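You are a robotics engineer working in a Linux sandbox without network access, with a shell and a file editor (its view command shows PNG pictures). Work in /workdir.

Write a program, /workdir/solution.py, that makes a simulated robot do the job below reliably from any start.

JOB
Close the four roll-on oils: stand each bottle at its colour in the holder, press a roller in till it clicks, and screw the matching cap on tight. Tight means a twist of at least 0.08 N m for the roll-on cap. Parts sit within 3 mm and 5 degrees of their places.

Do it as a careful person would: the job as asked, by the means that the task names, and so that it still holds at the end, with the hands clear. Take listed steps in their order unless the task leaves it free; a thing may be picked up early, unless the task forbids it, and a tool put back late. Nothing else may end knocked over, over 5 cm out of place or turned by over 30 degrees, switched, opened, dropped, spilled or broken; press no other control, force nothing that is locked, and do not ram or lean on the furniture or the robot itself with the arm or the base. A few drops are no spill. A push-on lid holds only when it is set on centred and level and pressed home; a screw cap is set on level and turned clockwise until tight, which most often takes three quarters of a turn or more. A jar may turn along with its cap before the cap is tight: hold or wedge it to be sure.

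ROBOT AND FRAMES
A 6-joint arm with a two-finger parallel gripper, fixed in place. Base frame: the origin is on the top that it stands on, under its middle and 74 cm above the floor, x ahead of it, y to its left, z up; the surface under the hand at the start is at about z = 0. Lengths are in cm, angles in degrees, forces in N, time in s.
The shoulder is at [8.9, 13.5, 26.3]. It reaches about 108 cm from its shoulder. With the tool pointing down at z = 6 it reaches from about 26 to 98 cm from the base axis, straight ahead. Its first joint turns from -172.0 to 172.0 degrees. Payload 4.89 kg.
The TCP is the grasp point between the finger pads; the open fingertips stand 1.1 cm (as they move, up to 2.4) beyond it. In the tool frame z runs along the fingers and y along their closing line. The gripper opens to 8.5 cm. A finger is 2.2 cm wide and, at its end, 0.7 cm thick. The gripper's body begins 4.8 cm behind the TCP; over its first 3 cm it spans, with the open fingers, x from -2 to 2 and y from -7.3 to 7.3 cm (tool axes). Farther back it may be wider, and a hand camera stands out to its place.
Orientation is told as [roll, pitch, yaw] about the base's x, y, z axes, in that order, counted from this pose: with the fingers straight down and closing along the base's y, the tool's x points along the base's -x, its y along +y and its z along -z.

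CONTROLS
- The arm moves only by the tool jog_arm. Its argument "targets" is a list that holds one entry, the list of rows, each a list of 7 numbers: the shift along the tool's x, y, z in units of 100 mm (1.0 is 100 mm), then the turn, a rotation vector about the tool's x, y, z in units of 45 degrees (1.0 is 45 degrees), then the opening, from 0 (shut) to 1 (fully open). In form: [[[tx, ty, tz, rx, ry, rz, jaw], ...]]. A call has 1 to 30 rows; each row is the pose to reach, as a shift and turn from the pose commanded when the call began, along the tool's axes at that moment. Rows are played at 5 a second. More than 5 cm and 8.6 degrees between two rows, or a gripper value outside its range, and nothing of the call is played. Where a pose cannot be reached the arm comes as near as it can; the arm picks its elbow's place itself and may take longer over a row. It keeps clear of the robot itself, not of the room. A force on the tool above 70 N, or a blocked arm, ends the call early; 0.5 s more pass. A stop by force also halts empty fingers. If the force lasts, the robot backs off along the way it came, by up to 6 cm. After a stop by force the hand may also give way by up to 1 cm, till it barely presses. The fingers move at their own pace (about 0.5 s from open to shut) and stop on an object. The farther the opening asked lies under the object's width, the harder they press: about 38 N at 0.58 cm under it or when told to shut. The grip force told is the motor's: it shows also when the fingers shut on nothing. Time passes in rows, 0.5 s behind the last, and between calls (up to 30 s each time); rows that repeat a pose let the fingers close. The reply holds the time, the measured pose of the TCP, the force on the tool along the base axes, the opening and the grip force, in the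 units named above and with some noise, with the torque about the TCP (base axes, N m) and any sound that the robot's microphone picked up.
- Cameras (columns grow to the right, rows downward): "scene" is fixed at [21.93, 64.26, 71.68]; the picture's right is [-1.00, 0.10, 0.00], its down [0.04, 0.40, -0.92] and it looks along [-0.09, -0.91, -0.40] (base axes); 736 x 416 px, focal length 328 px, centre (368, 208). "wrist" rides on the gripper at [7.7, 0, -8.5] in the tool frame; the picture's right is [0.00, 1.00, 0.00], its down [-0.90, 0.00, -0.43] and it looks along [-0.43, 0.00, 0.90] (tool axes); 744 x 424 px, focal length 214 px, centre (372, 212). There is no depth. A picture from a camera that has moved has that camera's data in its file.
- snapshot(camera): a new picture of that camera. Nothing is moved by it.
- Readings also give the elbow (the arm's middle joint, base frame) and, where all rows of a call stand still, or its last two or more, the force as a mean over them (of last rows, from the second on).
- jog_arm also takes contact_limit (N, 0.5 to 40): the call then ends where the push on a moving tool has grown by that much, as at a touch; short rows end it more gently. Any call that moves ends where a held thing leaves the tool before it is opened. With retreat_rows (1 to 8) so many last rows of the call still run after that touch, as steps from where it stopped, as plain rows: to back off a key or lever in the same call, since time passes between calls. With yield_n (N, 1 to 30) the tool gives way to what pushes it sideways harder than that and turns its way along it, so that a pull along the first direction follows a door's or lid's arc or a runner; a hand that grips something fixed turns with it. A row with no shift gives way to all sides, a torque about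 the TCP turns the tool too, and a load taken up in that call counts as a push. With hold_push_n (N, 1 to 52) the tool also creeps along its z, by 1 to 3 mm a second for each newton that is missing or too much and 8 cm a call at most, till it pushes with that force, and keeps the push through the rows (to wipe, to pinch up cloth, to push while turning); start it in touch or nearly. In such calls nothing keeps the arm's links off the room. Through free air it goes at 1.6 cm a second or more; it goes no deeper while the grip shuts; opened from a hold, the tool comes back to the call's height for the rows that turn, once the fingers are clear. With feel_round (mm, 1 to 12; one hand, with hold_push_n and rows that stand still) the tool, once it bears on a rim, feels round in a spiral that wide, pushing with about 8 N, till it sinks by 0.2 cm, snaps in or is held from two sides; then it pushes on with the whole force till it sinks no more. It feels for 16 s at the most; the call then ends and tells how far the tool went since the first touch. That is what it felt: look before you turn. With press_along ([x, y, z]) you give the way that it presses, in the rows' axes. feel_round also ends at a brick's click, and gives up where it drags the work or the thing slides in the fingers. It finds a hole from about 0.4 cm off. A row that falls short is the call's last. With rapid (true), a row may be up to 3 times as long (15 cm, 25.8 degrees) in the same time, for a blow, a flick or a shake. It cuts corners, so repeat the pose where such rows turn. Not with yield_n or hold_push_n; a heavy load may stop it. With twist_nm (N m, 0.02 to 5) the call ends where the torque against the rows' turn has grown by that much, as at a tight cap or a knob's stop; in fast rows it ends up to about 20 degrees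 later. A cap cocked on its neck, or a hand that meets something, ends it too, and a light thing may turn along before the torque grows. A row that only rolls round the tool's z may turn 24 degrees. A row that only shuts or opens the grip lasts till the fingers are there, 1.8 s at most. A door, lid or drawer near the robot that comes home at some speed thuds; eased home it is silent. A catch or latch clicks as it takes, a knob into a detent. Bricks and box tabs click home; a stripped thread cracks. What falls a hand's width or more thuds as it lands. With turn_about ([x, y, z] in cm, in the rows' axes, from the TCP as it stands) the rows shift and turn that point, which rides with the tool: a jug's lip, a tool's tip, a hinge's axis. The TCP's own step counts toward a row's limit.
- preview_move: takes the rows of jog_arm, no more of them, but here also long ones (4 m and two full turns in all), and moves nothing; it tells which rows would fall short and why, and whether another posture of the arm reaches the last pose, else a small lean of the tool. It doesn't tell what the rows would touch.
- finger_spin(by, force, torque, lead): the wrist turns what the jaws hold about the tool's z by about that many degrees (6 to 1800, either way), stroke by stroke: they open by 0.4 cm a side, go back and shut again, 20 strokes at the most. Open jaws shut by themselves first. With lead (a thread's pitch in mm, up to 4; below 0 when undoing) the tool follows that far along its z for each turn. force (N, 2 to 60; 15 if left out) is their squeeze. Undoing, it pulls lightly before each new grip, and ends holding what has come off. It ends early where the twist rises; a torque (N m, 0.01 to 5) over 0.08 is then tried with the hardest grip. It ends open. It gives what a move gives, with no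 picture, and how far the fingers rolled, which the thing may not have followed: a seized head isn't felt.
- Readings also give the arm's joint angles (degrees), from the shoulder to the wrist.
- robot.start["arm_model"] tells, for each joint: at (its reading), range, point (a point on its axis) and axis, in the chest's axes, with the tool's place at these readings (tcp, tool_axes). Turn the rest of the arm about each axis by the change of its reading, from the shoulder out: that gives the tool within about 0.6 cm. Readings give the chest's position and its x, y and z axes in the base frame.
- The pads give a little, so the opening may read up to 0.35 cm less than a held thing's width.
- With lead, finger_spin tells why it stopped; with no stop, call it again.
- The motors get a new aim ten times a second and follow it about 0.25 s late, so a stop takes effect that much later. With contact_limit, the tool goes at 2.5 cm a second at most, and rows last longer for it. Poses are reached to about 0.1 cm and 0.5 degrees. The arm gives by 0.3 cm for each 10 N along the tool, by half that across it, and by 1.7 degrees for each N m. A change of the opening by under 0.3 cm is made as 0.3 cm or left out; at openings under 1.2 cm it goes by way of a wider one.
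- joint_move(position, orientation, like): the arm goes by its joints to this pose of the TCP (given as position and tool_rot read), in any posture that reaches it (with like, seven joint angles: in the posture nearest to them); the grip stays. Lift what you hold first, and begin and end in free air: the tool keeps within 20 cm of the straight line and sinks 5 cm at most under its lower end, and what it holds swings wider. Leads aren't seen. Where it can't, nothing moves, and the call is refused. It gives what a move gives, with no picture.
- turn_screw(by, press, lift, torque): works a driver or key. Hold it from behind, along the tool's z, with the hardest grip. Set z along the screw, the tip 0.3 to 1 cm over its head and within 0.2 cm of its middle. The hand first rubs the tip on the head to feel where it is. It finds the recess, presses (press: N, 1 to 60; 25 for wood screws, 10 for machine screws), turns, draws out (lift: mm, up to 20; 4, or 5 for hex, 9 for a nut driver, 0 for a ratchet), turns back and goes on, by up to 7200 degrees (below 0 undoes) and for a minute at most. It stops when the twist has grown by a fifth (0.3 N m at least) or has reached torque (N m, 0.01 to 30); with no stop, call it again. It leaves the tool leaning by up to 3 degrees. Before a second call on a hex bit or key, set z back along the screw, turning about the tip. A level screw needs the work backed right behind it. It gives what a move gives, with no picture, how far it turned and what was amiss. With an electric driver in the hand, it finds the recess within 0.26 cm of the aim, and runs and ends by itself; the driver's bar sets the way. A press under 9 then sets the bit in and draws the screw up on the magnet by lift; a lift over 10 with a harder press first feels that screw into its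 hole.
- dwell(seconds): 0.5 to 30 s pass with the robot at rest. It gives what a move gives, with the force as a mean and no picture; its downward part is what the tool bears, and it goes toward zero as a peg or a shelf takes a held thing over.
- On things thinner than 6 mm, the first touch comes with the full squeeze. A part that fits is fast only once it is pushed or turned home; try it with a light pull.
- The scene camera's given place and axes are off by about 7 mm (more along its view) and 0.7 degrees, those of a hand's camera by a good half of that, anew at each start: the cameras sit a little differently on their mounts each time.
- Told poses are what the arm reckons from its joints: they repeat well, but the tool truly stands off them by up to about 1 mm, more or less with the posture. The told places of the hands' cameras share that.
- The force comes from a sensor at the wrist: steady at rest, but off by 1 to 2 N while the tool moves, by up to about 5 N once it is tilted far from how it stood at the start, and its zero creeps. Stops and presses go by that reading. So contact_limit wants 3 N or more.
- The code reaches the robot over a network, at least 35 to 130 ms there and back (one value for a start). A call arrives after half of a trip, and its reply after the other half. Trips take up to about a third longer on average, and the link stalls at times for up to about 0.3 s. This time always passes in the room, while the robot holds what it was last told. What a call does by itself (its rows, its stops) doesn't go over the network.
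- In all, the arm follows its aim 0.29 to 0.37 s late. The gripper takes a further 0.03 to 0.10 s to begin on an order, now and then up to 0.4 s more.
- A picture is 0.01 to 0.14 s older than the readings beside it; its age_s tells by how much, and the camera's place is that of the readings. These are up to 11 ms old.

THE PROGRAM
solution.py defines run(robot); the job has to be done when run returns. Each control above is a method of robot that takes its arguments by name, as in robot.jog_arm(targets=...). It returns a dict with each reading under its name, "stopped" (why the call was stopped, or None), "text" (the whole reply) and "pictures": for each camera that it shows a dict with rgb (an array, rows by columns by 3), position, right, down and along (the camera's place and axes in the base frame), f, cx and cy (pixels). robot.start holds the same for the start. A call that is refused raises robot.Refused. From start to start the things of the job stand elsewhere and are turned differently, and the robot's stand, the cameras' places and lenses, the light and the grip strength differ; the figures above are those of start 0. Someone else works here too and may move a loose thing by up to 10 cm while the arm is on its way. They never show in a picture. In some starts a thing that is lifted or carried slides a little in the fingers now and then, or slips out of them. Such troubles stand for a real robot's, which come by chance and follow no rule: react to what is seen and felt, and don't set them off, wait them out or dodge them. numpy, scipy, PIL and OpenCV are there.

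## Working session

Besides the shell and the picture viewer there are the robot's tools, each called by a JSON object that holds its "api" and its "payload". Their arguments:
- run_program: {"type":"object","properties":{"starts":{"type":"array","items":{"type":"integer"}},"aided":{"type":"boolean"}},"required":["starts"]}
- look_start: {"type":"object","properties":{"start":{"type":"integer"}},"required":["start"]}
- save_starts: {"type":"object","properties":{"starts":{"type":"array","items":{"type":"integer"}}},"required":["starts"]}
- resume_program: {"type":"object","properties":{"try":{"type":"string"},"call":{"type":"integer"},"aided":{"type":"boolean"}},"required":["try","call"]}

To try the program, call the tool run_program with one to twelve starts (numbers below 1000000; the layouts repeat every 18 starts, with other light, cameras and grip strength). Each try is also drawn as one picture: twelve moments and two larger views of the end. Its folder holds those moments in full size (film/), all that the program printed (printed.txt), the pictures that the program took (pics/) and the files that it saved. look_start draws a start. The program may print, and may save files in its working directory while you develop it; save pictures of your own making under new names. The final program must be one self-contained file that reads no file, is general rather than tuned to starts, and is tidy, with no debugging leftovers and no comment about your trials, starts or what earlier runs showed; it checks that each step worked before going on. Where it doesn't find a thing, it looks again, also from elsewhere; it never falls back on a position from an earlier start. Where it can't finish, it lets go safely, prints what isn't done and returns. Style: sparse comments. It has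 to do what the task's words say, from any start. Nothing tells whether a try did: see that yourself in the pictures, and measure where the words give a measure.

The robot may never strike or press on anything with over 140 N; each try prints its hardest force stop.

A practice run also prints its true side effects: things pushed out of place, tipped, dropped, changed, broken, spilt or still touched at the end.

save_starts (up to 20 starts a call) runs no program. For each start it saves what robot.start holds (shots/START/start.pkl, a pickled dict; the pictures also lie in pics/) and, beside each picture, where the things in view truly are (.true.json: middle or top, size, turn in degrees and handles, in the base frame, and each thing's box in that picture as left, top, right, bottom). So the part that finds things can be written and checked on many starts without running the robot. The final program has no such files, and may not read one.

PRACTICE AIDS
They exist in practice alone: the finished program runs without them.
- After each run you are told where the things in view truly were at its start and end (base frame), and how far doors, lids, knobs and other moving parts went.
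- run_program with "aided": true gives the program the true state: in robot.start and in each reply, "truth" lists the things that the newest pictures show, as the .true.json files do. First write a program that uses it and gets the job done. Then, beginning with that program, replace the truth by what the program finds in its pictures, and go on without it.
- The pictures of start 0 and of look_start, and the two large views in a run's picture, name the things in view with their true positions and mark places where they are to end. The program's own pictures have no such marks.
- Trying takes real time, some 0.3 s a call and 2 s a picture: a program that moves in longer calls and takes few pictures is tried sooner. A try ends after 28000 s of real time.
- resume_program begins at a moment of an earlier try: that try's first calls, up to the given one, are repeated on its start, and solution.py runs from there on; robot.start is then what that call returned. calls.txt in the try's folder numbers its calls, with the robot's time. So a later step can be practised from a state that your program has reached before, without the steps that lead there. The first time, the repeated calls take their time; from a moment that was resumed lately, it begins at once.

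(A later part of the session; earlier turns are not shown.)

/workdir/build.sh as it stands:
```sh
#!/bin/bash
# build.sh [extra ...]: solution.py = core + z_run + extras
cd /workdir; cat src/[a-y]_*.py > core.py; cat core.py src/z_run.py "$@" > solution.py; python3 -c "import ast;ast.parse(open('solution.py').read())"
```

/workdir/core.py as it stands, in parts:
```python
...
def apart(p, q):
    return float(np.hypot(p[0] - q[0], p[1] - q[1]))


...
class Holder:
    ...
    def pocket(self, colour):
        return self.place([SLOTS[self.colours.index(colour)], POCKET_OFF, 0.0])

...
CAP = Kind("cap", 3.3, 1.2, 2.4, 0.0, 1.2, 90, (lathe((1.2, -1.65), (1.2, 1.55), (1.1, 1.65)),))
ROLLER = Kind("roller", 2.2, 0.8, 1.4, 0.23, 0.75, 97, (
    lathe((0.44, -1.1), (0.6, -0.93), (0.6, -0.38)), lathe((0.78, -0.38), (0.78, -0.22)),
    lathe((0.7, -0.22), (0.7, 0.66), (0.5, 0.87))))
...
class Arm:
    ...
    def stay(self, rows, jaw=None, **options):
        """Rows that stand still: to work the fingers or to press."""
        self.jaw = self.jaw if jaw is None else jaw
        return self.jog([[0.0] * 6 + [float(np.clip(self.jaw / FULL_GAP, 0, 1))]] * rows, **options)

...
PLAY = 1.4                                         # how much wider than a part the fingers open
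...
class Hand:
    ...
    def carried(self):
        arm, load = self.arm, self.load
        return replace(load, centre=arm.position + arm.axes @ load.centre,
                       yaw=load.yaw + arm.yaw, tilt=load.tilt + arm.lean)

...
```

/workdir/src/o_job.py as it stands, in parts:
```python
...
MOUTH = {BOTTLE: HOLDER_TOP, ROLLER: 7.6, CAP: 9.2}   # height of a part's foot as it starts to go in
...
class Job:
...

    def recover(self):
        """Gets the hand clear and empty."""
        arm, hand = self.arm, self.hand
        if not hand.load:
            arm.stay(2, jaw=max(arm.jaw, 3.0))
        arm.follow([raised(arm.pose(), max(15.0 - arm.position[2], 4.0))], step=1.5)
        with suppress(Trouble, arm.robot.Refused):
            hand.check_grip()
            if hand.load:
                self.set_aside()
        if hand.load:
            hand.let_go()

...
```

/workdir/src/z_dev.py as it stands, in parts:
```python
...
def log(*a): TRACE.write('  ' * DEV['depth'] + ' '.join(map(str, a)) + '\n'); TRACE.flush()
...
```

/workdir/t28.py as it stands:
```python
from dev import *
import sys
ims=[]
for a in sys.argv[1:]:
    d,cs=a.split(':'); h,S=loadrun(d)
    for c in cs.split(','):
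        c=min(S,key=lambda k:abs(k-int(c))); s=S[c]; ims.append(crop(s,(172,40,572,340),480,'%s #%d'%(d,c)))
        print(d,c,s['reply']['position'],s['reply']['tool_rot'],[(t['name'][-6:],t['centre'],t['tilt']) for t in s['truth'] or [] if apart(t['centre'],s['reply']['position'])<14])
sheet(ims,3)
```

{"api": "run_program", "payload": {"starts": [18,21,22,25], "aided": true}}

```text
start 18: the program ran to its end; ended at 1220 s after 609 calls; force stops 0; side effects: none; picture: runs/020_start18/film.png
truly, at the start (base frame, cm): roll-on bottle middle [73.0, -23.1, 3.5], turned 2.0 degrees; roll-on bottle middle [54.5, -30.7, 3.5], turned -56.0 degrees; roll-on bottle middle [55.4, -15.6, 3.5], turned -126.0 degrees; roll-on bottle middle [65.9, -22.0, 3.5], turned -7.0 degrees; roller fitment middle [32.0, -17.0, 0.7], turned -9.0 degrees; roll-on cap middle [40.7, -8.4, 1.2], turned -151.0 degrees; roller fitment middle [40.9, -3.0, 0.7], turned 172.0 degrees; roll-on cap middle [55.0, -7.1, 1.2], turned 79.0 degrees; roller fitment middle [34.6, -4.3, 0.7], turned 115.0 degrees; roll-on cap middle [48.5, -14.8, 1.2], turned 72.0 degrees; roller fitment middle [37.7, -34.8, 0.8], turned -119.0 degrees; roll-on cap middle [46.9, -4.4, 1.2], turned -180.0 degrees; roll-on leaflet middle [43.5, -49.8, 13.3], turned 180.0 degrees; roller block middle [20.5, -27.0, 0.9], turned 180.0 degrees
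truly, at the end (base frame, cm): roll-on bottle middle [54.3, -24.0, 4.1], turned -89.0 degrees; roll-on bottle middle [48.1, -24.0, 4.1], turned -90.0 degrees; roll-on bottle middle [41.9, -24.0, 4.1], turned -180.0 degrees; roll-on bottle middle [35.7, -24.0, 4.1], turned -88.0 degrees; roll-on cap middle [54.3, -24.0, 7.9], turned -96.0 degrees; roll-on cap middle [48.1, -24.0, 7.9], turned 12.0 degrees; roll-on cap middle [41.9, -24.0, 7.9], turned -103.0 degrees; roll-on cap middle [35.7, -24.0, 7.9], turned -104.0 degrees; roll-on leaflet middle [43.5, -49.8, 13.3], turned 180.0 degrees; roller block middle [20.5, -27.0, 0.9], turned 180.0 degrees
drop roller[60.84 -22.04 12.67] y-57 t0 r0.98
Trying again: the roller slipped out of the fingers.
drop purple cap[40.68 -8.46 8.64] y30 t90 r0.92
Trying again: the purple cap slipped out of the fingers.
Trying again: the fingers shut to 1.4 cm instead of on the pink cap.
All four oils are closed.
END time 1220.0 cpu 14 calls 609 pics 52

start 21: the program ran to its end; ended at 1854 s after 1081 calls; force stops 0; side effects: none; picture: runs/020_start21/film.png
truly, at the start (base frame, cm): roll-on bottle middle [82.8, -43.0, 3.5], turned 96.0 degrees; roll-on bottle middle [72.7, -47.2, 3.5], turned -31.0 degrees; roll-on bottle middle [72.2, -28.3, 3.5], turned -123.0 degrees; roll-on bottle middle [74.4, -34.8, 3.5], turned 169.0 degrees; roller fitment middle [36.1, -8.9, 0.7], turned -10.0 degrees; roll-on cap middle [38.0, -21.4, 1.2], turned 140.0 degrees; roller fitment middle [32.2, -38.7, 0.8], turned -147.0 degrees; roll-on cap middle [58.8, -19.9, 1.2], turned -39.0 degrees; roller fitment middle [18.2, -32.5, 0.7], turned 54.0 degrees; roll-on cap middle [47.0, -14.5, 1.2], turned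 129.0 degrees; roller fitment middle [28.7, -16.5, 0.7], turned -169.0 degrees; roll-on cap middle [59.6, -13.4, 1.2], turned 78.0 degrees; roller block middle [25.5, -32.0, 0.9], turned 180.0 degrees; roll-on leaflet middle [45.5, -56.0, 13.3], turned 180.0 degrees
truly, at the end (base frame, cm): roll-on bottle middle [59.3, -29.0, 4.1], turned 1.0 degrees; roll-on bottle middle [53.1, -29.0, 4.1], turned -89.0 degrees; roll-on bottle middle [46.9, -29.0, 4.1], turned 91.0 degrees; roll-on bottle middle [40.7, -29.0, 4.1], turned 91.0 degrees; roll-on cap middle [59.3, -29.0, 7.9], turned -103.0 degrees; roll-on cap middle [53.1, -29.0, 7.9], turned -99.0 degrees; roll-on cap middle [46.9, -29.0, 7.9], turned 169.0 degrees; roll-on cap middle [40.7, -29.0, 7.9], turned -28.0 degrees; roll-on leaflet middle [45.5, -56.0, 13.3], turned 180.0 degrees; roller block middle [25.5, -32.0, 0.9], turned 180.0 degrees
Trying again: the pink bottle bears too soon; it may have slid in the fingers.
drop pink cap[55.70 -23.46 14.67] y-64 t-0 r0.97
Trying again: the pink cap slipped out of the fingers.
drop green cap[46.85 -28.96 9.69] y-90 t-0 r0.97
Trying again: the arm did not get there (the held thing left the tool).
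Trying again: the arm did not get there (stopped in row 6: the force on the tool changed by as much as was asked; the commanded pose now lies on the row's line, as far along as the tool got).
Trying again: the arm did not get there (stopped in row 12: the force on the tool changed by as much as was asked; the commanded pose now lies on the row's line, as far along as the tool got).
Trying again: no cap for the green oil is to be seen.
Trying again: no cap for the green oil is to be seen.
Trying again: no cap for the green oil is to be seen.
All four oils are closed.
END time 1854.0 cpu 29 calls 1081 pics 161

start 22: the program ran to its end; ended at 1332 s after 673 calls; force stops 0; side effects: none; picture: runs/020_start22/film.png
truly, at the start (base frame, cm): roll-on bottle middle [66.3, -28.6, 3.5], turned 70.0 degrees; roll-on bottle middle [75.0, -32.1, 3.5], turned 2.0 degrees; roll-on bottle middle [71.9, -18.5, 3.5], turned 10.0 degrees; roll-on bottle middle [75.6, -27.4, 3.5], turned 73.0 degrees; roller fitment middle [24.3, -14.7, 0.7], turned -60.0 degrees; roll-on cap middle [45.9, -20.1, 1.2], turned 16.0 degrees; roller fitment middle [14.2, -31.0, 0.7], turned 71.0 degrees; roll-on cap middle [61.3, -9.2, 1.2], turned 67.0 degrees; roller fitment middle [34.1, -23.5, 0.7], turned 23.0 degrees; roll-on cap middle [46.1, -12.0, 1.2], turned 21.0 degrees; roller fitment middle [20.1, -39.0, 0.7], turned 91.0 degrees; roll-on cap middle [58.2, -15.8, 1.2], turned -159.0 degrees; roll-on leaflet middle [51.0, -51.3, 13.3], turned -178.0 degrees
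truly, at the end (base frame, cm): roll-on bottle middle [54.3, -29.0, 4.1], turned 2.0 degrees; roll-on bottle middle [48.1, -29.0, 4.1], turned -178.0 degrees; roll-on bottle middle [41.9, -29.0, 4.1], turned -89.0 degrees; roll-on bottle middle [35.7, -29.0, 4.1], turned 92.0 degrees; roll-on cap middle [54.3, -29.0, 7.9], turned -73.0 degrees; roll-on cap middle [48.1, -29.0, 7.9], turned -123.0 degrees; roll-on cap middle [41.9, -29.0, 7.9], turned -75.0 degrees; roll-on cap middle [35.7, -29.0, 7.9], turned -74.0 degrees; roll-on leaflet middle [51.0, -51.3, 13.3], turned -178.0 degrees; roller block middle [21.4, -25.5, 0.9], turned 169.0 degrees
drop purple bottle[54.32 -29.00 14.48] y-90 t0 r0.95
Trying again: the purple bottle slipped out of the fingers.
drop green bottle[41.94 -29.03 6.76] y-90 t0 r0.92
Trying again: the green bottle slipped out of the fingers.
drop pink bottle[48.04 -29.03 15.27] y-90 t0 r0.89
Trying again: the pink bottle slipped out of the fingers.
drop orange bottle[75.63 -27.34 14.41] y-17 t-0 r0.91
Trying again: the orange bottle slipped out of the fingers.
All four oils are closed.
END time 1332.2 cpu 16 calls 673 pics 55

start 25: the program ran to its end; ended at 1717 s after 985 calls; force stops 0; side effects: none; picture: runs/020_start25/film.png
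truly, at the start (base frame, cm): roll-on bottle middle [76.2, -15.1, 3.5], turned -159.0 degrees; roll-on bottle middle [60.7, -36.5, 3.5], turned 74.0 degrees; roll-on bottle middle [69.6, -34.8, 3.5], turned 173.0 degrees; roll-on bottle middle [84.6, -18.9, 3.5], turned -41.0 degrees; roller fitment middle [35.9, -37.4, 0.7], turned -31.0 degrees; roll-on cap middle [41.0, -11.6, 1.2], turned -37.0 degrees; roller fitment middle [15.9, -28.0, 0.7], turned 163.0 degrees; roll-on cap middle [58.5, -21.0, 1.2], turned 32.0 degrees; roller fitment middle [43.0, -36.5, 0.7], turned -115.0 degrees; roll-on cap middle [50.5, -20.8, 1.2], turned -174.0 degrees; roller fitment middle [21.2, -20.2, 0.7], turned -77.0 degrees; roll-on cap middle [56.3, -12.0, 1.2], turned -13.0 degrees; roll-on leaflet middle [48.6, -53.3, 13.3], turned 174.0 degrees
truly, at the end (base frame, cm): roll-on bottle middle [59.3, -29.0, 4.1], turned 91.0 degrees; roll-on bottle middle [53.1, -29.0, 4.1], turned -178.0 degrees; roll-on bottle middle [46.9, -29.0, 4.1], turned 91.0 degrees; roll-on bottle middle [40.7, -29.0, 4.1], turned -90.0 degrees; roll-on cap middle [59.3, -29.0, 7.9], turned -109.0 degrees; roll-on cap middle [53.1, -29.0, 7.9], turned 78.0 degrees; roll-on cap middle [46.9, -29.0, 7.9], turned -101.0 degrees; roll-on cap middle [40.7, -29.0, 7.9], turned -118.0 degrees; roll-on leaflet middle [48.6, -53.3, 13.3], turned 174.0 degrees; roller block middle [25.5, -32.0, 0.9], turned 180.0 degrees
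Trying again: the fingers shut to 0.4 cm instead of on the roller.
drop roller[59.31 -28.87 8.93] y-90 t0 r0.98
Trying again: the roller slipped out of the fingers.
drop roller[53.17 -28.97 9.27] y-90 t-0 r0.98
Trying again: the roller slipped out of the fingers.
drop pink cap[53.19 -28.94 9.69] y-90 t-0 r0.94
Trying again: the arm did not get there (the held thing left the tool).
Trying again: the arm did not get there (stopped in row 5: the force on the tool changed by as much as was asked; the commanded pose now lies on the row's line, as far along as the tool got).
drop pink cap[59.04 -13.48 13.59] y-28 t0 r0.93
Trying again: the arm did not get there (stopped in row 5: the force on the tool changed by as much as was asked; the commanded pose now lies on the row's line, as far along as the tool got).
Trying again: no cap for the pink oil is to be seen.
Trying again: no cap for the pink oil is to be seen.
All four oils are closed.
END time 1717.2 cpu 25 calls 985 pics 142
```

```bash
cd /workdir && grep -n "fingers shut" -B 10 -A 16 runs/020_start25/trace.txt | cut -c1-200; echo ......; grep -n "fingers shut" -B 10 -A 16 runs/020_start18/trace.txt | cut -c1-200
```

```text
180-      foot [46.89 -28.93 7.03] lean -0.20
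181-  > press_roller False
182-    #207 jog_arm {'hold_push_n': 28} [47.01, -29.08, 10.18] [-2.9, 2.5, 26.8] 1.31 None ['mean force: [-2.6, 2.03, 22.81]', 'heard: snap']
183-    #208 jog_arm {'hold_push_n': 1.5} [46.94, -28.97, 10.19] [-1.0, -0.5, 3.1] 1.31 None ['mean force: [-0.84, -0.45, 5.33]']
184-> fit roller pink None
185-  > pick roller[21.20 -20.15 0.75] y349 t97 r0.89 Grip(180,-15,1.4)
186-    > hover roller[21.20 -20.15 0.75] y349 t97 r0.89 Grip(180,-15,1.4)
187-      #214 look 
188-      = roller[21.15 -20.12 0.75] y349 t97 r0.74 TRUE-est [0.05 -0.08 -0.05] tilt 97
189-    > close_on roller[21.15 -20.12 0.75] y349 t97 r0.74 Grip(180,-15,1.4)
190:  !! 218 Trouble('the fingers shut to 0.4 cm instead of on the roller')
191-> recover
192-> found_at_place roller pink
193-  > inspect roller pink
194-    #223 look 
195-    = False
196-> look_at [23.30 -20.50 8.63] 16 (0, 40, -40)
197-  #226 look 
198-> fit roller purple None
199-  > pick roller[27.98 -20.85 0.75] y66 t97 r0.93 Grip(0,0,1.4)
200-    > hover roller[27.98 -20.85 0.75] y66 t97 r0.93 Grip(0,0,1.4)
201-      #229 look 
202-      = roller[27.96 -20.86 0.75] y66 t97 r0.90 TRUE-est [0.04 0.06 0.05] tilt 97
203-    > close_on roller[27.96 -20.86 0.75] y66 t97 r0.90 Grip(0,0,1.4)
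204-      gap 1.57 force 37.2 load roller[0.01 -0.00 1.90] y0 t97 r0.90
205-    = True
206-  > set_aside
......
350-    #424 look 
351-    = False
352-> look_at [40.73 -8.45 16.03] 16 (0, 40, -40)
353-  #427 look 
354-> fit cap pink None
355-  > pick pink cap[55.07 -7.06 1.20] y79 t90 r0.89 Grip(0,0,1.4)
356-    > hover pink cap[55.07 -7.06 1.20] y79 t90 r0.89 Grip(0,0,1.4)
357-      #430 look 
358-      = pink cap[55.07 -7.03 1.20] y260 t90 r0.95 TRUE-est [-0.07 -0.07 0.00] tilt 90
359-    > close_on pink cap[55.07 -7.03 1.20] y260 t90 r0.95 Grip(180,0,1.4)
360:  !! 434 Trouble('the fingers shut to 1.4 cm instead of on the pink cap')
361-> recover
362-> found_at_place cap pink
363-  > inspect cap pink
364-    #439 look 
365-    = False
366-> look_at [55.04 -6.98 8.63] 16 (0, 40, -40)
367-  #442 look 
368-> fit cap green None
369-  > pick green cap[48.52 -14.77 1.20] y73 t90 r0.88 Grip(180,0,1.4)
370-    > hover green cap[48.52 -14.77 1.20] y73 t90 r0.88 Grip(180,0,1.4)
371-      #445 look 
372-      = green cap[48.51 -14.86 1.20] y253 t90 r0.94 TRUE-est [-0.01 0.06 0.00] tilt 90
373-    > close_on green cap[48.51 -14.86 1.20] y253 t90 r0.94 Grip(360,0,1.4)
374-      gap 2.38 force 21.7 load green cap[-0.02 -0.00 1.43] y0 t90 r0.94
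375-    = True
376-  > set_aside
```

```bash
cd /workdir && grep -n "DROPPED green" -B 6 -A 150 runs/020_start21/trace.txt | grep -v "look_at\|look $" | cut -c1-230
```

```text
409-      gap 2.27 force 24.7 load green cap[0.02 -0.00 2.06] y0 t0 r0.97
410-    = True
411-  > bring green
412-    > line_up [46.84 -28.99 0.00] 9.45 -90.07
413-      foot [46.80 -28.99 9.48] lean 0.30
414-    > line_up [46.84 -28.99 0.00] 8.00 -90.07
415:      DROPPED green cap[46.85 -28.96 9.69] y-90 t-0 r0.97
416-  !! 517 Trouble('the arm did not get there (the held thing left the tool)')
417-> recover
418-  > set_aside
419-    > put green cap[46.96 -19.49 1.65] y-43 t0 r0.97
420-      #522 jog_arm {'contact_limit': 8.0} [46.99, -19.6, 11.12] [1.4, 1.3, 1.0] 2.27 stopped in row 13: the force on the tool changed by as much as was ask []
421-  #523 jog_arm {'contact_limit': 3.0} [46.99, -19.61, 11.12] [1.3, 1.0, 1.0] 2.27 stopped in row 2: the force on the tool changed by as much as was aske []
422-> found_at_place cap green
423-  > inspect cap green
425-    = False
464-> fit cap purple None
465-  > pick purple cap[37.92 -21.38 1.20] y140 t90 r0.91 Grip(180,0,1.4)
466-    > hover purple cap[37.92 -21.38 1.20] y140 t90 r0.91 Grip(180,0,1.4)
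468-      = purple cap[37.93 -21.41 1.20] y320 t90 r0.97 TRUE-est [0.07 0.01 0.00] tilt 90
469-    > close_on purple cap[37.93 -21.41 1.20] y320 t90 r0.97 Grip(360,0,1.4)
470-      gap 2.32 force 25.7 load purple cap[-0.03 -0.00 1.35] y0 t90 r0.97
471-    = True
472-  > set_aside
473-    > put purple cap[49.96 -13.49 1.20] y-34 t90 r0.97
474-      #599 jog_arm {'contact_limit': 3.0} [49.94, -13.47, 2.57] [1.1, 1.9, 1.5] 2.32 stopped in row 10: the force on the tool changed by as much as was ask []
475-  > pick purple cap[49.96 -13.49 1.20] y-34 t90 r0.97 Grip(0,55,1.4)
476-    > hover purple cap[49.96 -13.49 1.20] y-34 t90 r0.97 Grip(0,55,1.4)
478-      = purple cap[50.11 -13.39 1.20] y-34 t90 r0.94 TRUE-est [-0.01 0.09 0.00] tilt 90
479-    > close_on purple cap[50.11 -13.39 1.20] y-34 t90 r0.94 Grip(0,55,1.4)
480-      gap 2.27 force 30.3 load purple cap[-0.26 0.00 1.86] y0 t35 r0.94
481-    = True
482-  > put purple cap[50.12 -13.33 1.65] y-35 t0 r0.94
483-    #615 jog_arm {'contact_limit': 3.0} [49.1, -12.67, 3.11] [2.6, -0.1, 1.0] 2.27 stopped in row 10: the force on the tool changed by as much as was ask []
484-  > pick purple cap[50.12 -13.33 1.65] y-35 t0 r0.94 Grip(1,0,1.4)
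485-    > hover purple cap[50.12 -13.33 1.65] y-35 t0 r0.94 Grip(1,0,1.4)
487-      = purple cap[50.24 -13.50 1.65] y-35 t0 r0.96 TRUE-est [-0.04 -0.00 0.05] tilt 0
488-    > close_on purple cap[50.24 -13.50 1.65] y-35 t0 r0.96 Grip(1,0,1.4)
489-      gap 2.27 force 24.8 load purple cap[-0.00 -0.00 2.07] y0 t-0 r0.96
490-    = True
491-  > bring purple
492-    > line_up [59.24 -29.00 0.00] 9.45 -90.07
493-      foot [59.24 -29.04 9.41] lean 0.00
494-    > line_up [59.24 -29.00 0.00] 8.00 -90.07
495-      foot [59.23 -29.02 8.01] lean 0.20
496-  > sink
497-    > bears_within 7.30
498-      #637 jog_arm {'contact_limit': 4.0} [59.27, -29.04, 10.41] [1.4, 1.2, 1.0] 2.27 stopped in row 7: the force on the tool changed by as much as was aske []
499-      = True
500-      foot [59.27 -29.04 6.69] lean 0.00
501-  > screw_cap purple
502-    #638 jog_arm {'hold_push_n': 4} [59.29, -29.05, 10.4] [0.6, 1.7, 3.1] 2.27 None ['mean force: [0.9, 1.54, 3.23]']
503-    #639 finger_spin {'by': 900, 'force': 15, 'lead': 2.5, 'torque': 0.12} [59.23, -28.91, 9.96] [0.6, 1.3, 0.5] 3.56 the twist at the wrist rose to the torque asked for ['mean force: [0.7, 1.44, 0.36]', 'fingers rolled: 538.0
504-> fit cap pink None
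505-  > pick pink cap[52.95 -23.03 1.20] y28 t90 r0.94 Grip(-120,-15,1.4)
506-    > hover pink cap[52.95 -23.03 1.20] y28 t90 r0.94 Grip(-120,-15,1.4)
507-      #644 jog_arm {'contact_limit': 8.0} [52.95, -22.47, 7.11] [1.1, 1.2, 1.3] 5.43 stopped in row 6: the force on the tool changed by as much as was aske []
508-  !! 644 Trouble("the arm did not get there (stopped in row 6: the force on the tool changed by as much as was asked; the commanded pose now lies on the row's line, as far along as the tool got)")
509-> recover
510-> found_at_place cap pink
511-  > inspect cap pink
513-    = False
516-> fit cap pink None
517-  > pick pink cap[52.95 -23.03 1.20] y28 t90 r0.94 Grip(-120,-15,1.4)
518-    > hover pink cap[52.95 -23.03 1.20] y28 t90 r0.94 Grip(-120,-15,1.4)
520-      = pink cap[52.89 -23.06 1.20] y28 t90 r0.95 TRUE-est [0.11 0.06 0.00] tilt 90
521-    > close_on pink cap[52.89 -23.06 1.20] y28 t90 r0.95 Grip(-120,-15,1.4)
522-      gap 4.0 force 31.1 load pink cap[-0.26 0.00 1.69] y90 t105 r0.95
523-    = True
524-  > set_aside
525-    > put pink cap[52.96 -13.49 1.20] y-32 t90 r0.95
526-      #664 jog_arm {'contact_limit': 3.0} [53.33, -12.91, 2.71] [1.1, 1.9, 1.0] 4.0 stopped in row 10: the force on the tool changed by as much as was ask []
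527-  > pick pink cap[52.96 -13.49 1.20] y-32 t90 r0.95 Grip(0,55,1.4)
528-    > hover pink cap[52.96 -13.49 1.20] y-32 t90 r0.95 Grip(0,55,1.4)
530-      = pink cap[53.03 -13.62 1.20] y-3 t90 r0.80 TRUE-est [-0.03 0.02 0.00] tilt 90
531-    = False
532-  > pick pink cap[53.03 -13.62 1.20] y-3 t90 r0.80 Grip(0,55,1.4)
533-    > hover pink cap[53.03 -13.62 1.20] y-3 t90 r0.80 Grip(0,55,1.4)
535-      = pink cap[53.06 -13.60 1.20] y-3 t90 r0.92 TRUE-est [-0.06 0.00 0.00] tilt 90
536-    > close_on pink cap[53.06 -13.60 1.20] y-3 t90 r0.92 Grip(0,55,1.4)
537-      gap 2.32 force 26.2 load pink cap[-0.29 -0.00 1.83] y0 t35 r0.92
538-    = True
539-  > put pink cap[53.13 -13.57 1.65] y-3 t0 r0.92
540-    #682 jog_arm {'contact_limit': 8.0} [51.88, -13.59, 5.88] [2.4, -1.1, -0.2] 2.32 stopped in row 12: the force on the tool changed by as much as was ask []
541-  !! 682 Trouble("the arm did not get there (stopped in row 12: the force on the tool changed by as much as was asked; the commanded pose now lies on the row's line, as far along as the tool got)")
542-> recover
543-  > set_aside
544-    > put pink cap[52.96 -13.49 1.65] y-32 t0 r0.92
545-      #687 jog_arm {'contact_limit': 3.0} [51.89, -12.81, 3.08] [2.9, -0.5, 0.9] 2.32 stopped in row 10: the force on the tool changed by as much as was ask []
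546-> found_at_place cap pink
547-  > inspect cap pink
549-    = False
552-> fit cap pink None
553-  > pick pink cap[52.96 -13.49 1.65] y-32 t0 r0.92 Grip(0,0,1.4)
554-    > hover pink cap[52.96 -13.49 1.65] y-32 t0 r0.92 Grip(0,0,1.4)
556-      = pink cap[53.09 -13.59 1.65] y-32 t180 r0.98 TRUE-est [0.01 0.09 0.05] tilt 180
557-    = False
558-  > pick pink cap[53.09 -13.59 1.65] y-32 t180 r0.98 Grip(0,50,1.4)
559-    > hover pink cap[53.09 -13.59 1.65] y-32 t180 r0.98 Grip(0,50,1.4)
561-      = pink cap[53.06 -13.59 1.65] y-32 t180 r0.88 TRUE-est [0.04 0.09 0.05] tilt 180
562-    > close_on pink cap[53.06 -13.59 1.65] y-32 t180 r0.88 Grip(0,50,1.4)
563-      gap 2.32 force 30.3 load pink cap[-0.01 -0.00 2.40] y0 t130 r0.88
564-    = True
565-  > put pink cap[53.08 -13.58 1.20] y-32 t90 r0.88
```

```bash
cd /workdir && grep -n "review" -A 110 runs/020_start21/trace.txt | grep -v "look_at\|look $" | cut -c1-260; grep -n "DROPPED pink" -B 6 -A 22 runs/020_start25/trace.txt | grep -v "look_at\|look $" | cut -c1-230
```

```text
679:> review
682-  > inspect bottle green
684-    = False
713-> fit bottle green None
714-  > pick green bottle[46.92 -19.44 3.50] y43 t0 r0.64 Grip(270,0,1.4)
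715-    > hover green bottle[46.92 -19.44 3.50] y43 t0 r0.64 Grip(270,0,1.4)
717-    = False
722-  > pick green bottle[49.71 -16.04 1.20] y410 t90 r0.76 Grip(0,0,1.4)
723-    > hover green bottle[49.71 -16.04 1.20] y410 t90 r0.76 Grip(0,0,1.4)
725-      = green bottle[49.91 -15.81 1.20] y410 t90 r0.74 TRUE-est [-0.31 -0.49 0.00] tilt 90
726-    > close_on green bottle[49.91 -15.81 1.20] y410 t90 r0.74 Grip(0,0,1.4)
727-      gap 2.4 force 26.0 load green bottle[-0.01 0.00 1.34] y0 t90 r0.74
728-    = True
729-  > set_aside
730-    > put green bottle[49.96 -13.49 1.20] y-34 t90 r0.74
731-      #939 jog_arm {'contact_limit': 3.0} [49.92, -13.53, 2.57] [1.1, 1.6, 0.7] 2.4 stopped in row 10: the force on the tool changed by as much as was ask []
732-  > pick green bottle[49.96 -13.49 1.20] y-34 t90 r0.74 Grip(0,50,1.4)
733-    > hover green bottle[49.96 -13.49 1.20] y-34 t90 r0.74 Grip(0,50,1.4)
735-      = green bottle[48.23 -12.42 1.20] y146 t90 r0.77 TRUE-est [1.27 -0.78 0.00] tilt 90
736-    = False
737-  > pick green bottle[48.23 -12.42 1.20] y146 t90 r0.77 Grip(180,0,1.4)
738-    > hover green bottle[48.23 -12.42 1.20] y146 t90 r0.77 Grip(180,0,1.4)
740-      = green bottle[49.49 -13.25 1.20] y326 t90 r0.80 TRUE-est [0.01 0.05 0.00] tilt 90
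741-    > close_on green bottle[49.49 -13.25 1.20] y326 t90 r0.80 Grip(360,0,1.4)
742-      gap 2.4 force 28.1 load green bottle[-0.01 0.00 1.42] y0 t90 r0.80
743-    = True
744-  > set_aside
745-    > put green bottle[49.96 -13.49 1.20] y-34 t90 r0.80
746-      #960 jog_arm {'contact_limit': 3.0} [49.97, -13.5, 2.59] [1.2, 1.5, 1.2] 2.4 stopped in row 10: the force on the tool changed by as much as was ask []
747-  > pick green bottle[49.96 -13.49 1.20] y-34 t90 r0.80 Grip(0,50,1.4)
748-    > hover green bottle[49.96 -13.49 1.20] y-34 t90 r0.80 Grip(0,50,1.4)
750-      = green bottle[49.96 -13.57 1.20] y-34 t90 r0.82 TRUE-est [0.04 0.07 0.00] tilt 90
751-    > close_on green bottle[49.96 -13.57 1.20] y-34 t90 r0.82 Grip(0,50,1.4)
752-      gap 2.4 force 28.0 load green bottle[-0.28 -0.00 1.81] y0 t40 r0.82
753-    = True
754-  > put green bottle[49.95 -13.62 3.50] y-34 t0 r0.82
755-    #976 jog_arm {'contact_limit': 3.0} [48.84, -12.85, 5.0] [1.7, -0.4, 0.3] 2.4 stopped in row 10: the force on the tool changed by as much as was ask []
756-  > pick green bottle[49.95 -13.62 3.50] y-34 t0 r0.82 Grip(0,0,1.4)
757-    > hover green bottle[49.95 -13.62 3.50] y-34 t0 r0.82 Grip(0,0,1.4)
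759-      = green bottle[50.11 -13.77 3.50] y-35 t0 r0.62 TRUE-est [-0.01 0.07 0.00] tilt 0
760-    > close_on green bottle[50.11 -13.77 3.50] y-35 t0 r0.62 Grip(0,0,1.4)
761-      gap 2.4 force 27.9 load green bottle[0.06 0.00 2.13] y0 t0 r0.62
762-    = True
763-  > bring green
764-    > line_up [46.84 -28.99 0.00] 3.25 -90.07
765-      foot [46.88 -28.97 3.23] lean -0.10
766-  > sink
767-    > bears_within 0.85
768-      #994 jog_arm {'contact_limit': 4.0} [46.89, -29.06, 6.21] [0.1, 0.9, 0.6] 2.4 stopped in row 12: the force on the tool changed by as much as was ask []
769-      = True
770-      foot [46.89 -29.01 0.58] lean -0.10
771-  > inspect bottle green
773-    = True
774-> fit cap green None
--
833:> review
432-      gap 2.27 force 31.9 load pink cap[-0.09 -0.00 2.02] y0 t-0 r0.94
433-    = True
434-  > bring pink
435-    > line_up [53.14 -28.96 0.00] 9.45 -89.93
436-      foot [53.16 -28.92 9.43] lean 0.20
437-    > line_up [53.14 -28.96 0.00] 8.00 -89.93
438:      DROPPED pink cap[53.19 -28.94 9.69] y-90 t-0 r0.94
439-  !! 555 Trouble('the arm did not get there (the held thing left the tool)')
440-> recover
441-  > set_aside
442-    > put pink cap[59.03 -19.46 1.65] y-34 t0 r0.94
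443-      #560 jog_arm {'contact_limit': 8.0} [59.06, -19.43, 11.12] [-0.4, -0.1, 0.7] 2.27 stopped in row 13: the force on the tool changed by as much as was ask []
444-  #561 jog_arm {'contact_limit': 3.0} [59.0, -19.38, 11.11] [-1.0, -0.7, 1.2] 2.27 stopped in row 2: the force on the tool changed by as much as was aske []
445-> found_at_place cap pink
446-  > inspect cap pink
448-    = False
--
545-      gap 2.27 force 33.3 load pink cap[-0.30 -0.00 1.88] y0 t35 r0.93
546-    = True
547-  > put pink cap[59.03 -13.53 1.65] y-28 t0 r0.93
548-    #705 jog_arm {'contact_limit': 8.0} [57.88, -12.88, 9.2] [-3.1, 0.2, 2.5] 2.27 stopped in row 5: the force on the tool changed by as much as was aske []
549-  !! 705 Trouble("the arm did not get there (stopped in row 5: the force on the tool changed by as much as was asked; the commanded pose now lies on the row's line, as far along as the tool got)")
550-> recover
551:  DROPPED pink cap[59.04 -13.48 13.59] y-28 t0 r0.93
552-> found_at_place cap pink
553-  > inspect cap pink
555-    = False
558-> fit cap pink None
559-  > pick pink cap[56.28 -1.23 1.20] y93 t90 r0.80 Grip(0,0,1.4)
560-    > hover pink cap[56.28 -1.23 1.20] y93 t90 r0.80 Grip(0,0,1.4)
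562-      = pink cap[56.30 -1.23 1.20] y93 t90 r0.75 TRUE-est [-0.00 -0.07 0.00] tilt 90
563-    > close_on pink cap[56.30 -1.23 1.20] y93 t90 r0.75 Grip(0,0,1.4)
564-      gap 2.27 force 35.9 load pink cap[-0.06 -0.00 1.43] y0 t90 r0.75
565-    = True
566-  > set_aside
567-    > put pink cap[56.02 -13.46 1.20] y-30 t90 r0.75
568-      #724 jog_arm {'contact_limit': 3.0} [55.93, -13.43, 2.62] [-0.9, -0.4, 0.8] 2.27 stopped in row 10: the force on the tool changed by as much as was ask []
569-  > pick pink cap[56.02 -13.46 1.20] y-30 t90 r0.75 Grip(0,55,1.4)
570-    > hover pink cap[56.02 -13.46 1.20] y-30 t90 r0.75 Grip(0,55,1.4)
572-      = pink cap[55.95 -13.41 1.20] y-30 t90 r0.92 TRUE-est [-0.05 -0.09 0.00] tilt 90
573-    > close_on pink cap[55.95 -13.41 1.20] y-30 t90 r0.92 Grip(0,55,1.4)
```

```bash
cd /workdir && python3 - <<'E'
def sub(f,a,b):
    s=open(f).read(); assert s.count(a)==1,(f,a,s.count(a)); open(f,'w').write(s.replace(a,b))
sub('src/o_job.py','''    def recover(self):
        """Gets the hand clear and empty."""
        arm, hand = self.arm, self.hand
        if not hand.load:
            arm.stay(2, jaw=max(arm.jaw, 3.0))
''','''    def cap_on_neck(self):
        """Whether a held cap is so far down that it may have caught the thread and would lift its bottle."""
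        if not self.hand.load or self.hand.load.kind is not CAP:
            return False
        foot = self.hand.carried().foot
        return apart(foot, self.bench.holder.pocket(self.hand.load.colour)) < 0.6 and foot[2] < MOUTH[CAP] - 0.3

    def recover(self):
        """Gets the hand clear and empty."""
        arm, hand = self.arm, self.hand
        if self.cap_on_neck():
            hand.load = None
        if not hand.load:
            arm.stay(3, jaw=max(arm.jaw, CAP.width + PLAY))
''')
E
cat > src/z_slide.py <<'E'
# practice only: pretends that the first two caps have slid down in the fingers
SLID = dict(n=0)
_bring = Job.bring
def bring(self, colour):
    load = self.hand.load
    if load.kind is CAP and SLID['n'] < 3:
        SLID['n'] += 1
        self.hand.load = replace(load, centre=load.centre - [0, 0, (0.8, 1.3, 1.7)[SLID['n'] - 1]]); log('SLID')
    if load.kind is ROLLER and SLID.get('r', 0) < 2:
        SLID['r'] = SLID.get('r', 0) + 1
        self.hand.load = replace(load, centre=load.centre - [0, 0, (0.35, 0.6)[SLID['r'] - 1]]); log('SLID')
    return _bring(self, colour)
Job.bring = bring
E
./build.sh src/z_dev.py src/z_slide.py
```

```text
(no output)
```

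{"api": "run_program", "payload": {"starts": [19,27], "aided": true}}

```text
start 19: the program ran to its end; ended at 1477 s after 753 calls; force stops 0; side effects: none; picture: runs/021_start19/film.png
truly, at the start (base frame, cm): roll-on bottle middle [58.8, -20.0, 3.5], turned -101.0 degrees; roll-on bottle middle [50.0, -37.4, 3.5], turned -169.0 degrees; roll-on bottle middle [54.5, -39.3, 3.5], turned 20.0 degrees; roll-on bottle middle [72.2, -31.4, 3.5], turned -121.0 degrees; roller fitment middle [36.8, -34.8, 0.7], turned -139.0 degrees; roll-on cap middle [43.4, -19.6, 1.2], turned 156.0 degrees; roller fitment middle [27.5, -22.1, 0.7], turned -86.0 degrees; roll-on cap middle [56.4, -14.6, 1.2], turned -12.0 degrees; roller fitment middle [21.7, -22.8, 0.7], turned -80.0 degrees; roll-on cap middle [31.1, -14.1, 1.2], turned 2.0 degrees; roller fitment middle [41.9, -39.8, 0.7], turned -73.0 degrees; roll-on cap middle [44.4, -11.7, 1.2], turned 21.0 degrees; roll-on leaflet middle [41.3, -54.0, 13.3], turned 178.0 degrees; roller block middle [15.5, -32.0, 0.9], turned 180.0 degrees
truly, at the end (base frame, cm): roll-on bottle middle [49.3, -29.0, 4.1], turned -178.0 degrees; roll-on bottle middle [43.1, -29.0, 4.1], turned 92.0 degrees; roll-on bottle middle [36.9, -29.0, 4.1], turned -1.0 degrees; roll-on bottle middle [30.7, -29.0, 4.1], turned -179.0 degrees; roll-on cap middle [49.3, -29.0, 7.9], turned -70.0 degrees; roll-on cap middle [43.1, -29.0, 7.9], turned -99.0 degrees; roll-on cap middle [36.9, -29.0, 7.9], turned -87.0 degrees; roll-on cap middle [30.7, -29.0, 7.9], turned -72.0 degrees; roll-on leaflet middle [41.3, -54.0, 13.3], turned 178.0 degrees; roller block middle [15.5, -32.0, 0.9], turned 180.0 degrees
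Trying again: the roller does not go in.
Trying again: the purple cap does not go in.
Trying again: the orange cap does not go in.
Trying again: the green cap does not go in.
All four oils are closed.
END time 1477.0 cpu 11 calls 753 pics 47

start 27: the program ran to its end; ended at 1378 s after 737 calls; force stops 0; side effects: none; picture: runs/021_start27/film.png
truly, at the start (base frame, cm): roll-on bottle middle [79.4, -14.0, 3.5], turned -142.0 degrees; roll-on bottle middle [75.8, -34.2, 3.5], turned 45.0 degrees; roll-on bottle middle [75.9, -22.2, 3.5], turned -142.0 degrees; roll-on bottle middle [88.2, -28.8, 3.5], turned 120.0 degrees; roller fitment middle [22.2, -28.7, 0.7], turned 87.0 degrees; roll-on cap middle [45.8, -9.5, 1.2], turned -68.0 degrees; roller fitment middle [39.7, -30.5, 0.7], turned -24.0 degrees; roll-on cap middle [56.9, -15.9, 1.2], turned 90.0 degrees; roller fitment middle [38.7, -11.9, 0.7], turned 128.0 degrees; roll-on cap middle [53.6, -11.2, 1.2], turned 10.0 degrees; roller fitment middle [28.1, -20.4, 0.7], turned -68.0 degrees; roll-on cap middle [46.5, -3.4, 1.2], turned -167.0 degrees
truly, at the end (base frame, cm): roll-on bottle middle [64.3, -24.0, 4.1], turned -178.0 degrees; roll-on bottle middle [58.1, -24.0, 4.1], turned 1.0 degrees; roll-on bottle middle [51.9, -24.0, 4.1], turned 180.0 degrees; roll-on bottle middle [45.7, -24.0, 4.1], turned 90.0 degrees; roll-on cap middle [64.3, -24.0, 7.9], turned -73.0 degrees; roll-on cap middle [58.1, -24.0, 7.9], turned 105.0 degrees; roll-on cap middle [53.6, -11.2, 1.2], turned 10.0 degrees; roller fitment middle [28.1, -20.4, 0.7], turned -68.0 degrees; roll-on cap middle [45.7, -24.0, 7.9], turned -70.0 degrees; roll-on leaflet middle [50.3,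 -47.5, 13.3], turned 171.0 degrees; roller block middle [30.5, -27.0, 0.9], turned 180.0 degrees
Trying again: the roller does not go in.
Trying again: the roller does not go in.
Trying again: no room to take the roller.
Trying again: no room to take the roller.
Trying again: the purple cap does not go in.
Trying again: the orange cap does not go in.
Trying again: the pink cap does not go in.
Trying again: no room to take the roller.
Trying again: no room to take the roller.
Not done: press a roller into the green bottle.
Not done: screw the green cap on.
END time 1377.4 cpu 15 calls 737 pics 52
```

```bash
cd /workdir && head -42 runs/021_start27/trace.txt | cut -c1-250; grep -n "!!" runs/021_start27/trace.txt | cut -c1-150; cat dev.py | head -70; cat t12.py
```

```text
#4 look 
> survey view
  > look_at [77.41 -17.14 0.00] 22
    #7 look 
  > look_at [53.42 -15.01 0.00] 22
    #10 look 
  > look_at [31.41 -16.89 0.00] 22
    #13 look 
  > look_at [55.38 -22.52 0.00] 11.50 (np.float64(128.47073187169167), np.float64(148.470731871691
    #16 look 
  > look_at [55.38 -22.52 0.00] 11.50 (np.float64(38.470731871691655), np.float64(58.4707318716916
    #19 look 
  > look_at [55.38 -22.52 0.00] 11.50 (np.float64(-51.529268128308345), np.float64(-31.52926812830
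    #22 look 
  Holder(x=np.float64(54.99269570785456), y=np.float64(-23.44383461192936), yaw=np.float64(-0.011884198224411602), colours=('orange', 'green', 'pink', 'purple')) [-0.43 0.39 -0.71 0.22 -0.14 -0.40] (array([ 51.71108863, -38.07886855,   0.        ]), 
  orange bottle[88.26 -28.78 3.50] y30 t0 r0.85
  green bottle[75.92 -22.15 3.50] y38 t0 r0.90
  pink bottle[75.84 -34.22 3.50] y46 t0 r0.87
  purple bottle[79.49 -13.90 3.50] y37 t0 r0.93
  orange cap[46.58 -3.29 1.20] y12 t90 r0.92
  green cap[53.63 -11.09 1.20] y190 t90 r0.92
  pink cap[56.87 -15.79 1.20] y90 t90 r0.95
  purple cap[45.75 -9.42 1.20] y112 t90 r0.92
  roller[39.59 -30.49 0.75] y401 t97 r0.87
  roller[38.77 -11.80 0.75] y194 t97 r0.91
  roller[28.06 -20.32 0.75] y-3 t97 r0.96
  roller[22.05 -28.71 0.75] y380 t97 r0.94
> fit bottle pink None
  > pick pink bottle[75.84 -34.22 3.50] y46 t0 r0.87 Grip(270,0,1.4)
    > hover pink bottle[75.84 -34.22 3.50] y46 t0 r0.87 Grip(270,0,1.4)
      #25 look 
      = pink bottle[75.81 -34.18 3.50] y45 t0 r0.88 TRUE-est [-0.01 -0.02 0.00] tilt 0
    > close_on pink bottle[75.81 -34.18 3.50] y45 t0 r0.88 Grip(270,0,1.4)
      gap 2.39 force 26.5 load pink bottle[-0.01 -0.00 2.13] y0 t0 r0.88
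    = True
  > bring pink
    > line_up [58.09 -23.94 0.00] 3.25 -90.01
      foot [58.06 -23.96 3.20] lean -0.10
  > sink
    > bears_within 0.85
      #38 jog_arm {'contact_limit': 4.0} [58.07, -23.94, 6.23] [0.1, -0.2, 1.0] 2.39 stopped in row 12: the force on the tool changed by as much as was ask []
      = True
205:  !! 185 Trouble('the roller does not go in')
299:  !! 246 Trouble('the roller does not go in')
405:  !! 382 Hopeless('no room to take the roller')
416:  !! 393 Hopeless('no room to take the roller')
524:  !! 479 Trouble('the purple cap does not go in')
650:  !! 586 Trouble('the orange cap does not go in')
781:  !! 694 Trouble('the pink cap does not go in')
807:  !! 720 Hopeless('no room to take the roller')
818:  !! 731 Hopeless('no room to take the roller')
from core import *
import pickle,os,time
np.set_printoptions(suppress=True,linewidth=200,precision=2)
KIND={'roll-on bottle':BOTTLE,'roll-on cap':CAP,'roller fitment':ROLLER}
def mkview(s,m):
    r=s['reply']; R=Rotation.from_euler('xyz',r['tool_rot'],degrees=True).as_matrix()@TOOL_DOWN
    return View(dict(s['pic'],position=r['position']+R@s.get('camera',[7.68,0,-8.45])),m,tip_corners(np.array(r['position']),R,r['finger_gap']))
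def load(st,run='003'):
    D=pickle.load(open(f'runs/{run}_start{st}/shots.pkl','rb'))
    fn=f'tmp/cal_{run}_{st}.pkl'
    if not os.path.exists(fn):
        V=[mkview(s,np.zeros(6)) for s in D['shots'] if s['tag'] in('calib','confirm')]
        h,m,e=fit_holder(V,Holder(*D['holder']),np.zeros(6),True)
        pickle.dump(((h.x,h.y,h.yaw,h.colours),m,e),open(fn,'wb'))
    h,m,e=pickle.load(open(fn,'rb'))
    for s in D['shots']: s['view']=mkview(s,m)
    return D,Holder(*h),m
def colour_of(v,c):
    px=v.project(np.array([c]))
    return max(COLOURS,key=lambda k:sample(v.map(k),px)[0])
def overlay(v,part,k=6,r=None,size=240,extra=None):
    _,px,n=outline(v,part,2.5); c=np.round((px.max(0)+px.min(0))/2).astype(int)
    r=r or int(np.abs(px-c).max()+6)
    im=cv2.copyMakeBorder(np.clip(v.rgb,0,255).astype(np.uint8)[:,:,::-1],200,200,200,200,0)
    c=np.clip(c,-100,v.size+100); r=min(r,99)
    crop=cv2.resize(im[c[1]-r+200:c[1]+r+200,c[0]-r+200:c[0]+r+200],(size,size),interpolation=cv2.INTER_CUBIC)
    k=size/(2*r)
    for p in px: cv2.circle(crop,tuple(np.round(((p-c+r+0.5)*k-0.5)).astype(int)),1,(0,255,255) if part.kind is not ROLLER else (0,0,255),-1)
    if extra: cv2.putText(crop,extra,(3,12),0,0.45,(255,255,0),1)
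    return crop
def sheet(ims,cols,fn='tmp/a.png'):
    ims=list(ims)
    while len(ims)%cols: ims.append(ims[0]*0)
    cv2.imwrite(fn,np.vstack([np.hstack(ims[i:i+cols]) for i in range(0,len(ims),cols)]))
def truth_part(t,v):
    k=KIND[t['name']]; c=np.array(t['centre'],float)
    return Part(k,'white' if k is ROLLER else colour_of(v,c),c,t['yaw'],t['tilt'])
import glob
from PIL import Image
def loadrun(d):
    D=pickle.load(open(f'runs/{d}/shots.pkl','rb')); F=sorted(glob.glob(f'runs/{d}/pics/*_wrist.png'),key=lambda f:int(os.path.basename(f).split('_')[0]))
    F=F[len(F)-len(D['shots']):]
    for s,f in zip(D['shots'],F): s['file']=f
    return (Holder(*D['holder']) if D['holder'] else None),{s['call']:s for s in D['shots']}
def V(s):
    if 'view' not in s:
        s['pic']['rgb']=np.array(Image.open(s['file']))[:,:,:3]; s['view']=mkview(s,s['mount'])
    return s['view']
def crop(s,box=(272,130,472,330),size=300,text=None):
    V(s); im=cv2.resize(s['pic']['rgb'][box[1]:box[3],box[0]:box[2],::-1],(size,size*(box[3]-box[1])//(box[2]-box[0])),interpolation=cv2.INTER_CUBIC).copy()
    cv2.putText(im,text or '%d %s'%(s['call'],s['tag'][-22:]),(3,14),0,.45,(255,255,0),1); return im

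K={k.name:k for k in (BOTTLE,CAP,ROLLER)}
def recal(d):
    h,S=loadrun(d); L=list(S.values())
    for s in L[:9]: V(s)
    sv=[s for s in L[:9] if s['tag'].startswith('survey')]; ov=[s for s in L[:3] if s['tag']==''][-1]
    h,m,e=fit_holder([mkview(s,np.zeros(6)) for s in sv[:6]],spot_holder(mkview(ov,np.zeros(6)))[1],np.zeros(6),True)
    for s in L: s['mount']=m; s.pop('view',None)
    return h,m,S
def held(s):
    n,c,ce,yaw,tilt=s['load']; r=s['reply']; R=Rotation.from_euler('xyz',r['tool_rot'],degrees=True).as_matrix()@TOOL_DOWN
    Y=bearing(R[:,1])-90; lean=float(np.degrees(np.arctan2(-R[:, 2] @ heading(Y), -R[2, 2])))
    return Part(K[n],c,np.array(r['position'])+R@ce,Y+yaw,tilt+lean),R
from layouts import *
class R: pass
for st in range(18):
    if st==9: continue
    T,h,s=layout(st)
    if st==4: h.x+=6.2
    r=R(); r.start=s; arm=Arm(r); job=Job(arm,h); b=job.bench; hand=job.hand
    L=[t for t in T if 'leaf' in t['name']]
    if L: b.card=(at_height(L[0]['centre'],0)+turn([0,0,L[0]['yaw']])@[0,-9.65,0],wrap(L[0]['yaw']-180))
    else: b.card=spot_card([arm.view(s),View(s['pictures']['scene'],np.zeros(6))],h)
    for t in T:
        if t['name'] in KIND:
            k=KIND[t['name']]; b.parts.append(Part(k,COLOURS[len(b.find(k))%4] if k is not ROLLER else 'white',np.array(t['centre'],float),t['yaw'],t['tilt']))
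        elif 'leaf' not in t['name']: b.block=(*t['centre'][:2],t['yaw'],5.5,5.5,1.8)
    b.trodden += [p.centre for p in b.parts] + list(h.place(rectangle(0, 0, *HOLDER_HALF, 0)[0]))
    o=['%.1f'%hand.best_grip(p,True)[1] for p in b.find(BOTTLE)]
    for p in b.find(BOTTLE): b.forget(p)
    b.done[BOTTLE]=set(COLOURS); b.done[ROLLER]=set(COLOURS[:3])
    t0=time.time()
    for p in b.parts:
        rs=[]
        for y in range(0,180,15):
            p.yaw=y; rs.append(hand.best_grip(p)[1])
        if min(rs)<-0.3: o.append('\n     %s %s %s'%(p.kind.name,p.centre,np.round(rs,1)))
    t1=time.time()
    for k in (ROLLER,CAP):
      for sgn in (1,-1):
        p=replace(b.find(k)[0],yaw=0,tilt=k.lying_tilt); arm.position=p.centre; hand.load=in_hand(p,Grip(0 if sgn>0 else 180).pose(p))
        try: arm.gap=k.width; q=hand.free_spot(k.lying_tilt); pl,y=q.centre,q.yaw; o.append('| %s %.0f'%(pl[:2].round(),wrap(y-arm.swing(pl))))
        except Trouble as e: o.append(str(e))
    print(st,'card' if b.card else 'NOCARD',*o,'t %.1f %.1f'%(t1-t0,time.time()-t1))
```

```bash
cd /workdir && sed -n 372,420p runs/021_start27/trace.txt | cut -c1-200; sed -n 15p runs/021_start27/trace.txt | cut -c200-; python3 t28.py 021_start27:13,382,393
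```

```text
      gap 1.52 force 26.0 load roller[0.02 -0.00 1.83] y0 t97 r0.83
    = True
  > set_aside
    > put roller[58.00 -2.44 0.75] y-18 t97 r0.83
      #345 jog_arm {'contact_limit': 3.0} [58.04, -2.53, 2.57] [-0.8, -0.8, 0.1] 1.52 stopped in row 10: the force on the tool changed by as much as was ask []
  > pick roller[58.00 -2.44 0.75] y-18 t97 r0.83 Grip(0,60,1.4)
    > hover roller[58.00 -2.44 0.75] y-18 t97 r0.83 Grip(0,60,1.4)
      #352 look 
      = roller[58.07 -2.54 0.75] y-17 t97 r0.89 TRUE-est [0.03 -0.06 -0.05] tilt 97
    > close_on roller[58.07 -2.54 0.75] y-17 t97 r0.89 Grip(0,60,1.4)
      gap 1.31 force 22.4 load roller[-0.38 0.00 2.48] y0 t37 r0.89
    = True
  > put roller[57.96 -2.52 1.10] y-18 t0 r0.89
    #361 jog_arm {'contact_limit': 3.0} [56.31, -2.02, 2.88] [-1.9, 2.8, 1.4] 1.31 stopped in row 10: the force on the tool changed by as much as was ask []
  > pick roller[57.96 -2.52 1.10] y-18 t0 r0.89 Grip(-0,0,1.4)
    > hover roller[57.96 -2.52 1.10] y-18 t0 r0.89 Grip(-0,0,1.4)
      #368 look 
      = roller[58.05 -2.52 1.10] y-18 t0 r0.96 TRUE-est [0.05 -0.08 0.00] tilt 0
    > close_on roller[58.05 -2.52 1.10] y-18 t0 r0.96 Grip(-0,0,1.4)
      gap 1.31 force 21.1 load roller[0.07 -0.00 2.37] y0 t-0 r0.96
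    = True
  > bring orange
    > line_up [45.69 -23.94 0.00] 7.85 -90.01
      foot [45.69 -23.93 7.89] lean 0.20
  > sink
    > bears_within 7.30
      #378 jog_arm {'contact_limit': 4.0} [45.69, -24.01, 10.46] [-1.1, -0.8, 1.0] 1.31 stopped in row 5: the force on the tool changed by as much as was aske []
      = True
      foot [45.70 -23.94 6.99] lean 0.00
  > press_roller False
    #379 jog_arm {'hold_push_n': 28} [45.78, -24.11, 10.06] [-4.9, 1.1, 28.6] 1.31 None ['mean force: [-3.57, 0.72, 21.72]', 'heard: snap']
    #380 jog_arm {'hold_push_n': 1.5} [45.73, -24.02, 10.1] [-0.5, -1.5, 2.4] 1.31 None ['mean force: [-1.23, -1.43, 5.6]']
> fit roller green None
  !! 382 Hopeless('no room to take the roller')
> recover
> found_at_place roller green
  > inspect roller green
    #387 look 
    = False
> look_at [45.64 -23.96 18.35] 16 (0, 40, -40)
  #390 look 
> look_at [28.06 -20.32 0.75] 14 (0, 40, -40)
  #393 look 
> fit roller green None
  !! 393 Hopeless('no room to take the roller')
> recover
> look_at [28.09 -20.32 0.75] 14 (0, 40, -40)
  #398 look 
> fit cap purple None
array([ 51.71108863, -38.07886855,   0.        ]), np.float64(-8.348937769652983)) (30.493711471557617, -26.820634841918945, 89.80426788330078, 5.863040447235107, 5.680030822753906, 1.8)
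021_start27 13 [33.78, -20.91, 22.16] [-0.2, 0.0, -59.6] [('itment', [22.2, -28.7, 0.7], 97), ('itment', [39.7, -30.5, 0.7], 97), ('itment', [38.7, -11.9, 0.7], 97), ('itment', [28.1, -20.4, 0.7], 97), (' block', [30.5, -27.0, 0.9], 0)]
021_start27 387 [51.98, -23.91, 13.77] [0.1, -0.2, -90.2] [('bottle', [64.3, -24.0, 4.1], 0), ('bottle', [58.1, -24.0, 4.1], 0), ('bottle', [51.9, -24.0, 4.1], 0), ('bottle', [45.7, -24.0, 4.1], 0), ('itment', [58.1, -24.0, 8.0], 0), ('itment', [45.7, -24.0, 8.0], 0), ('on cap', [56.9, -15.9, 1.2], 90), ('itment', [64.3, -24.0, 8.0], 0), ('on cap', [53.6, -11.2, 1.2], 90)]
021_start27 393 [29.74, -24.67, 14.05] [-0.2, 0.1, -69.1] [('itment', [28.1, -20.4, 0.7], 97), (' block', [30.5, -27.0, 0.9], 0)]
```

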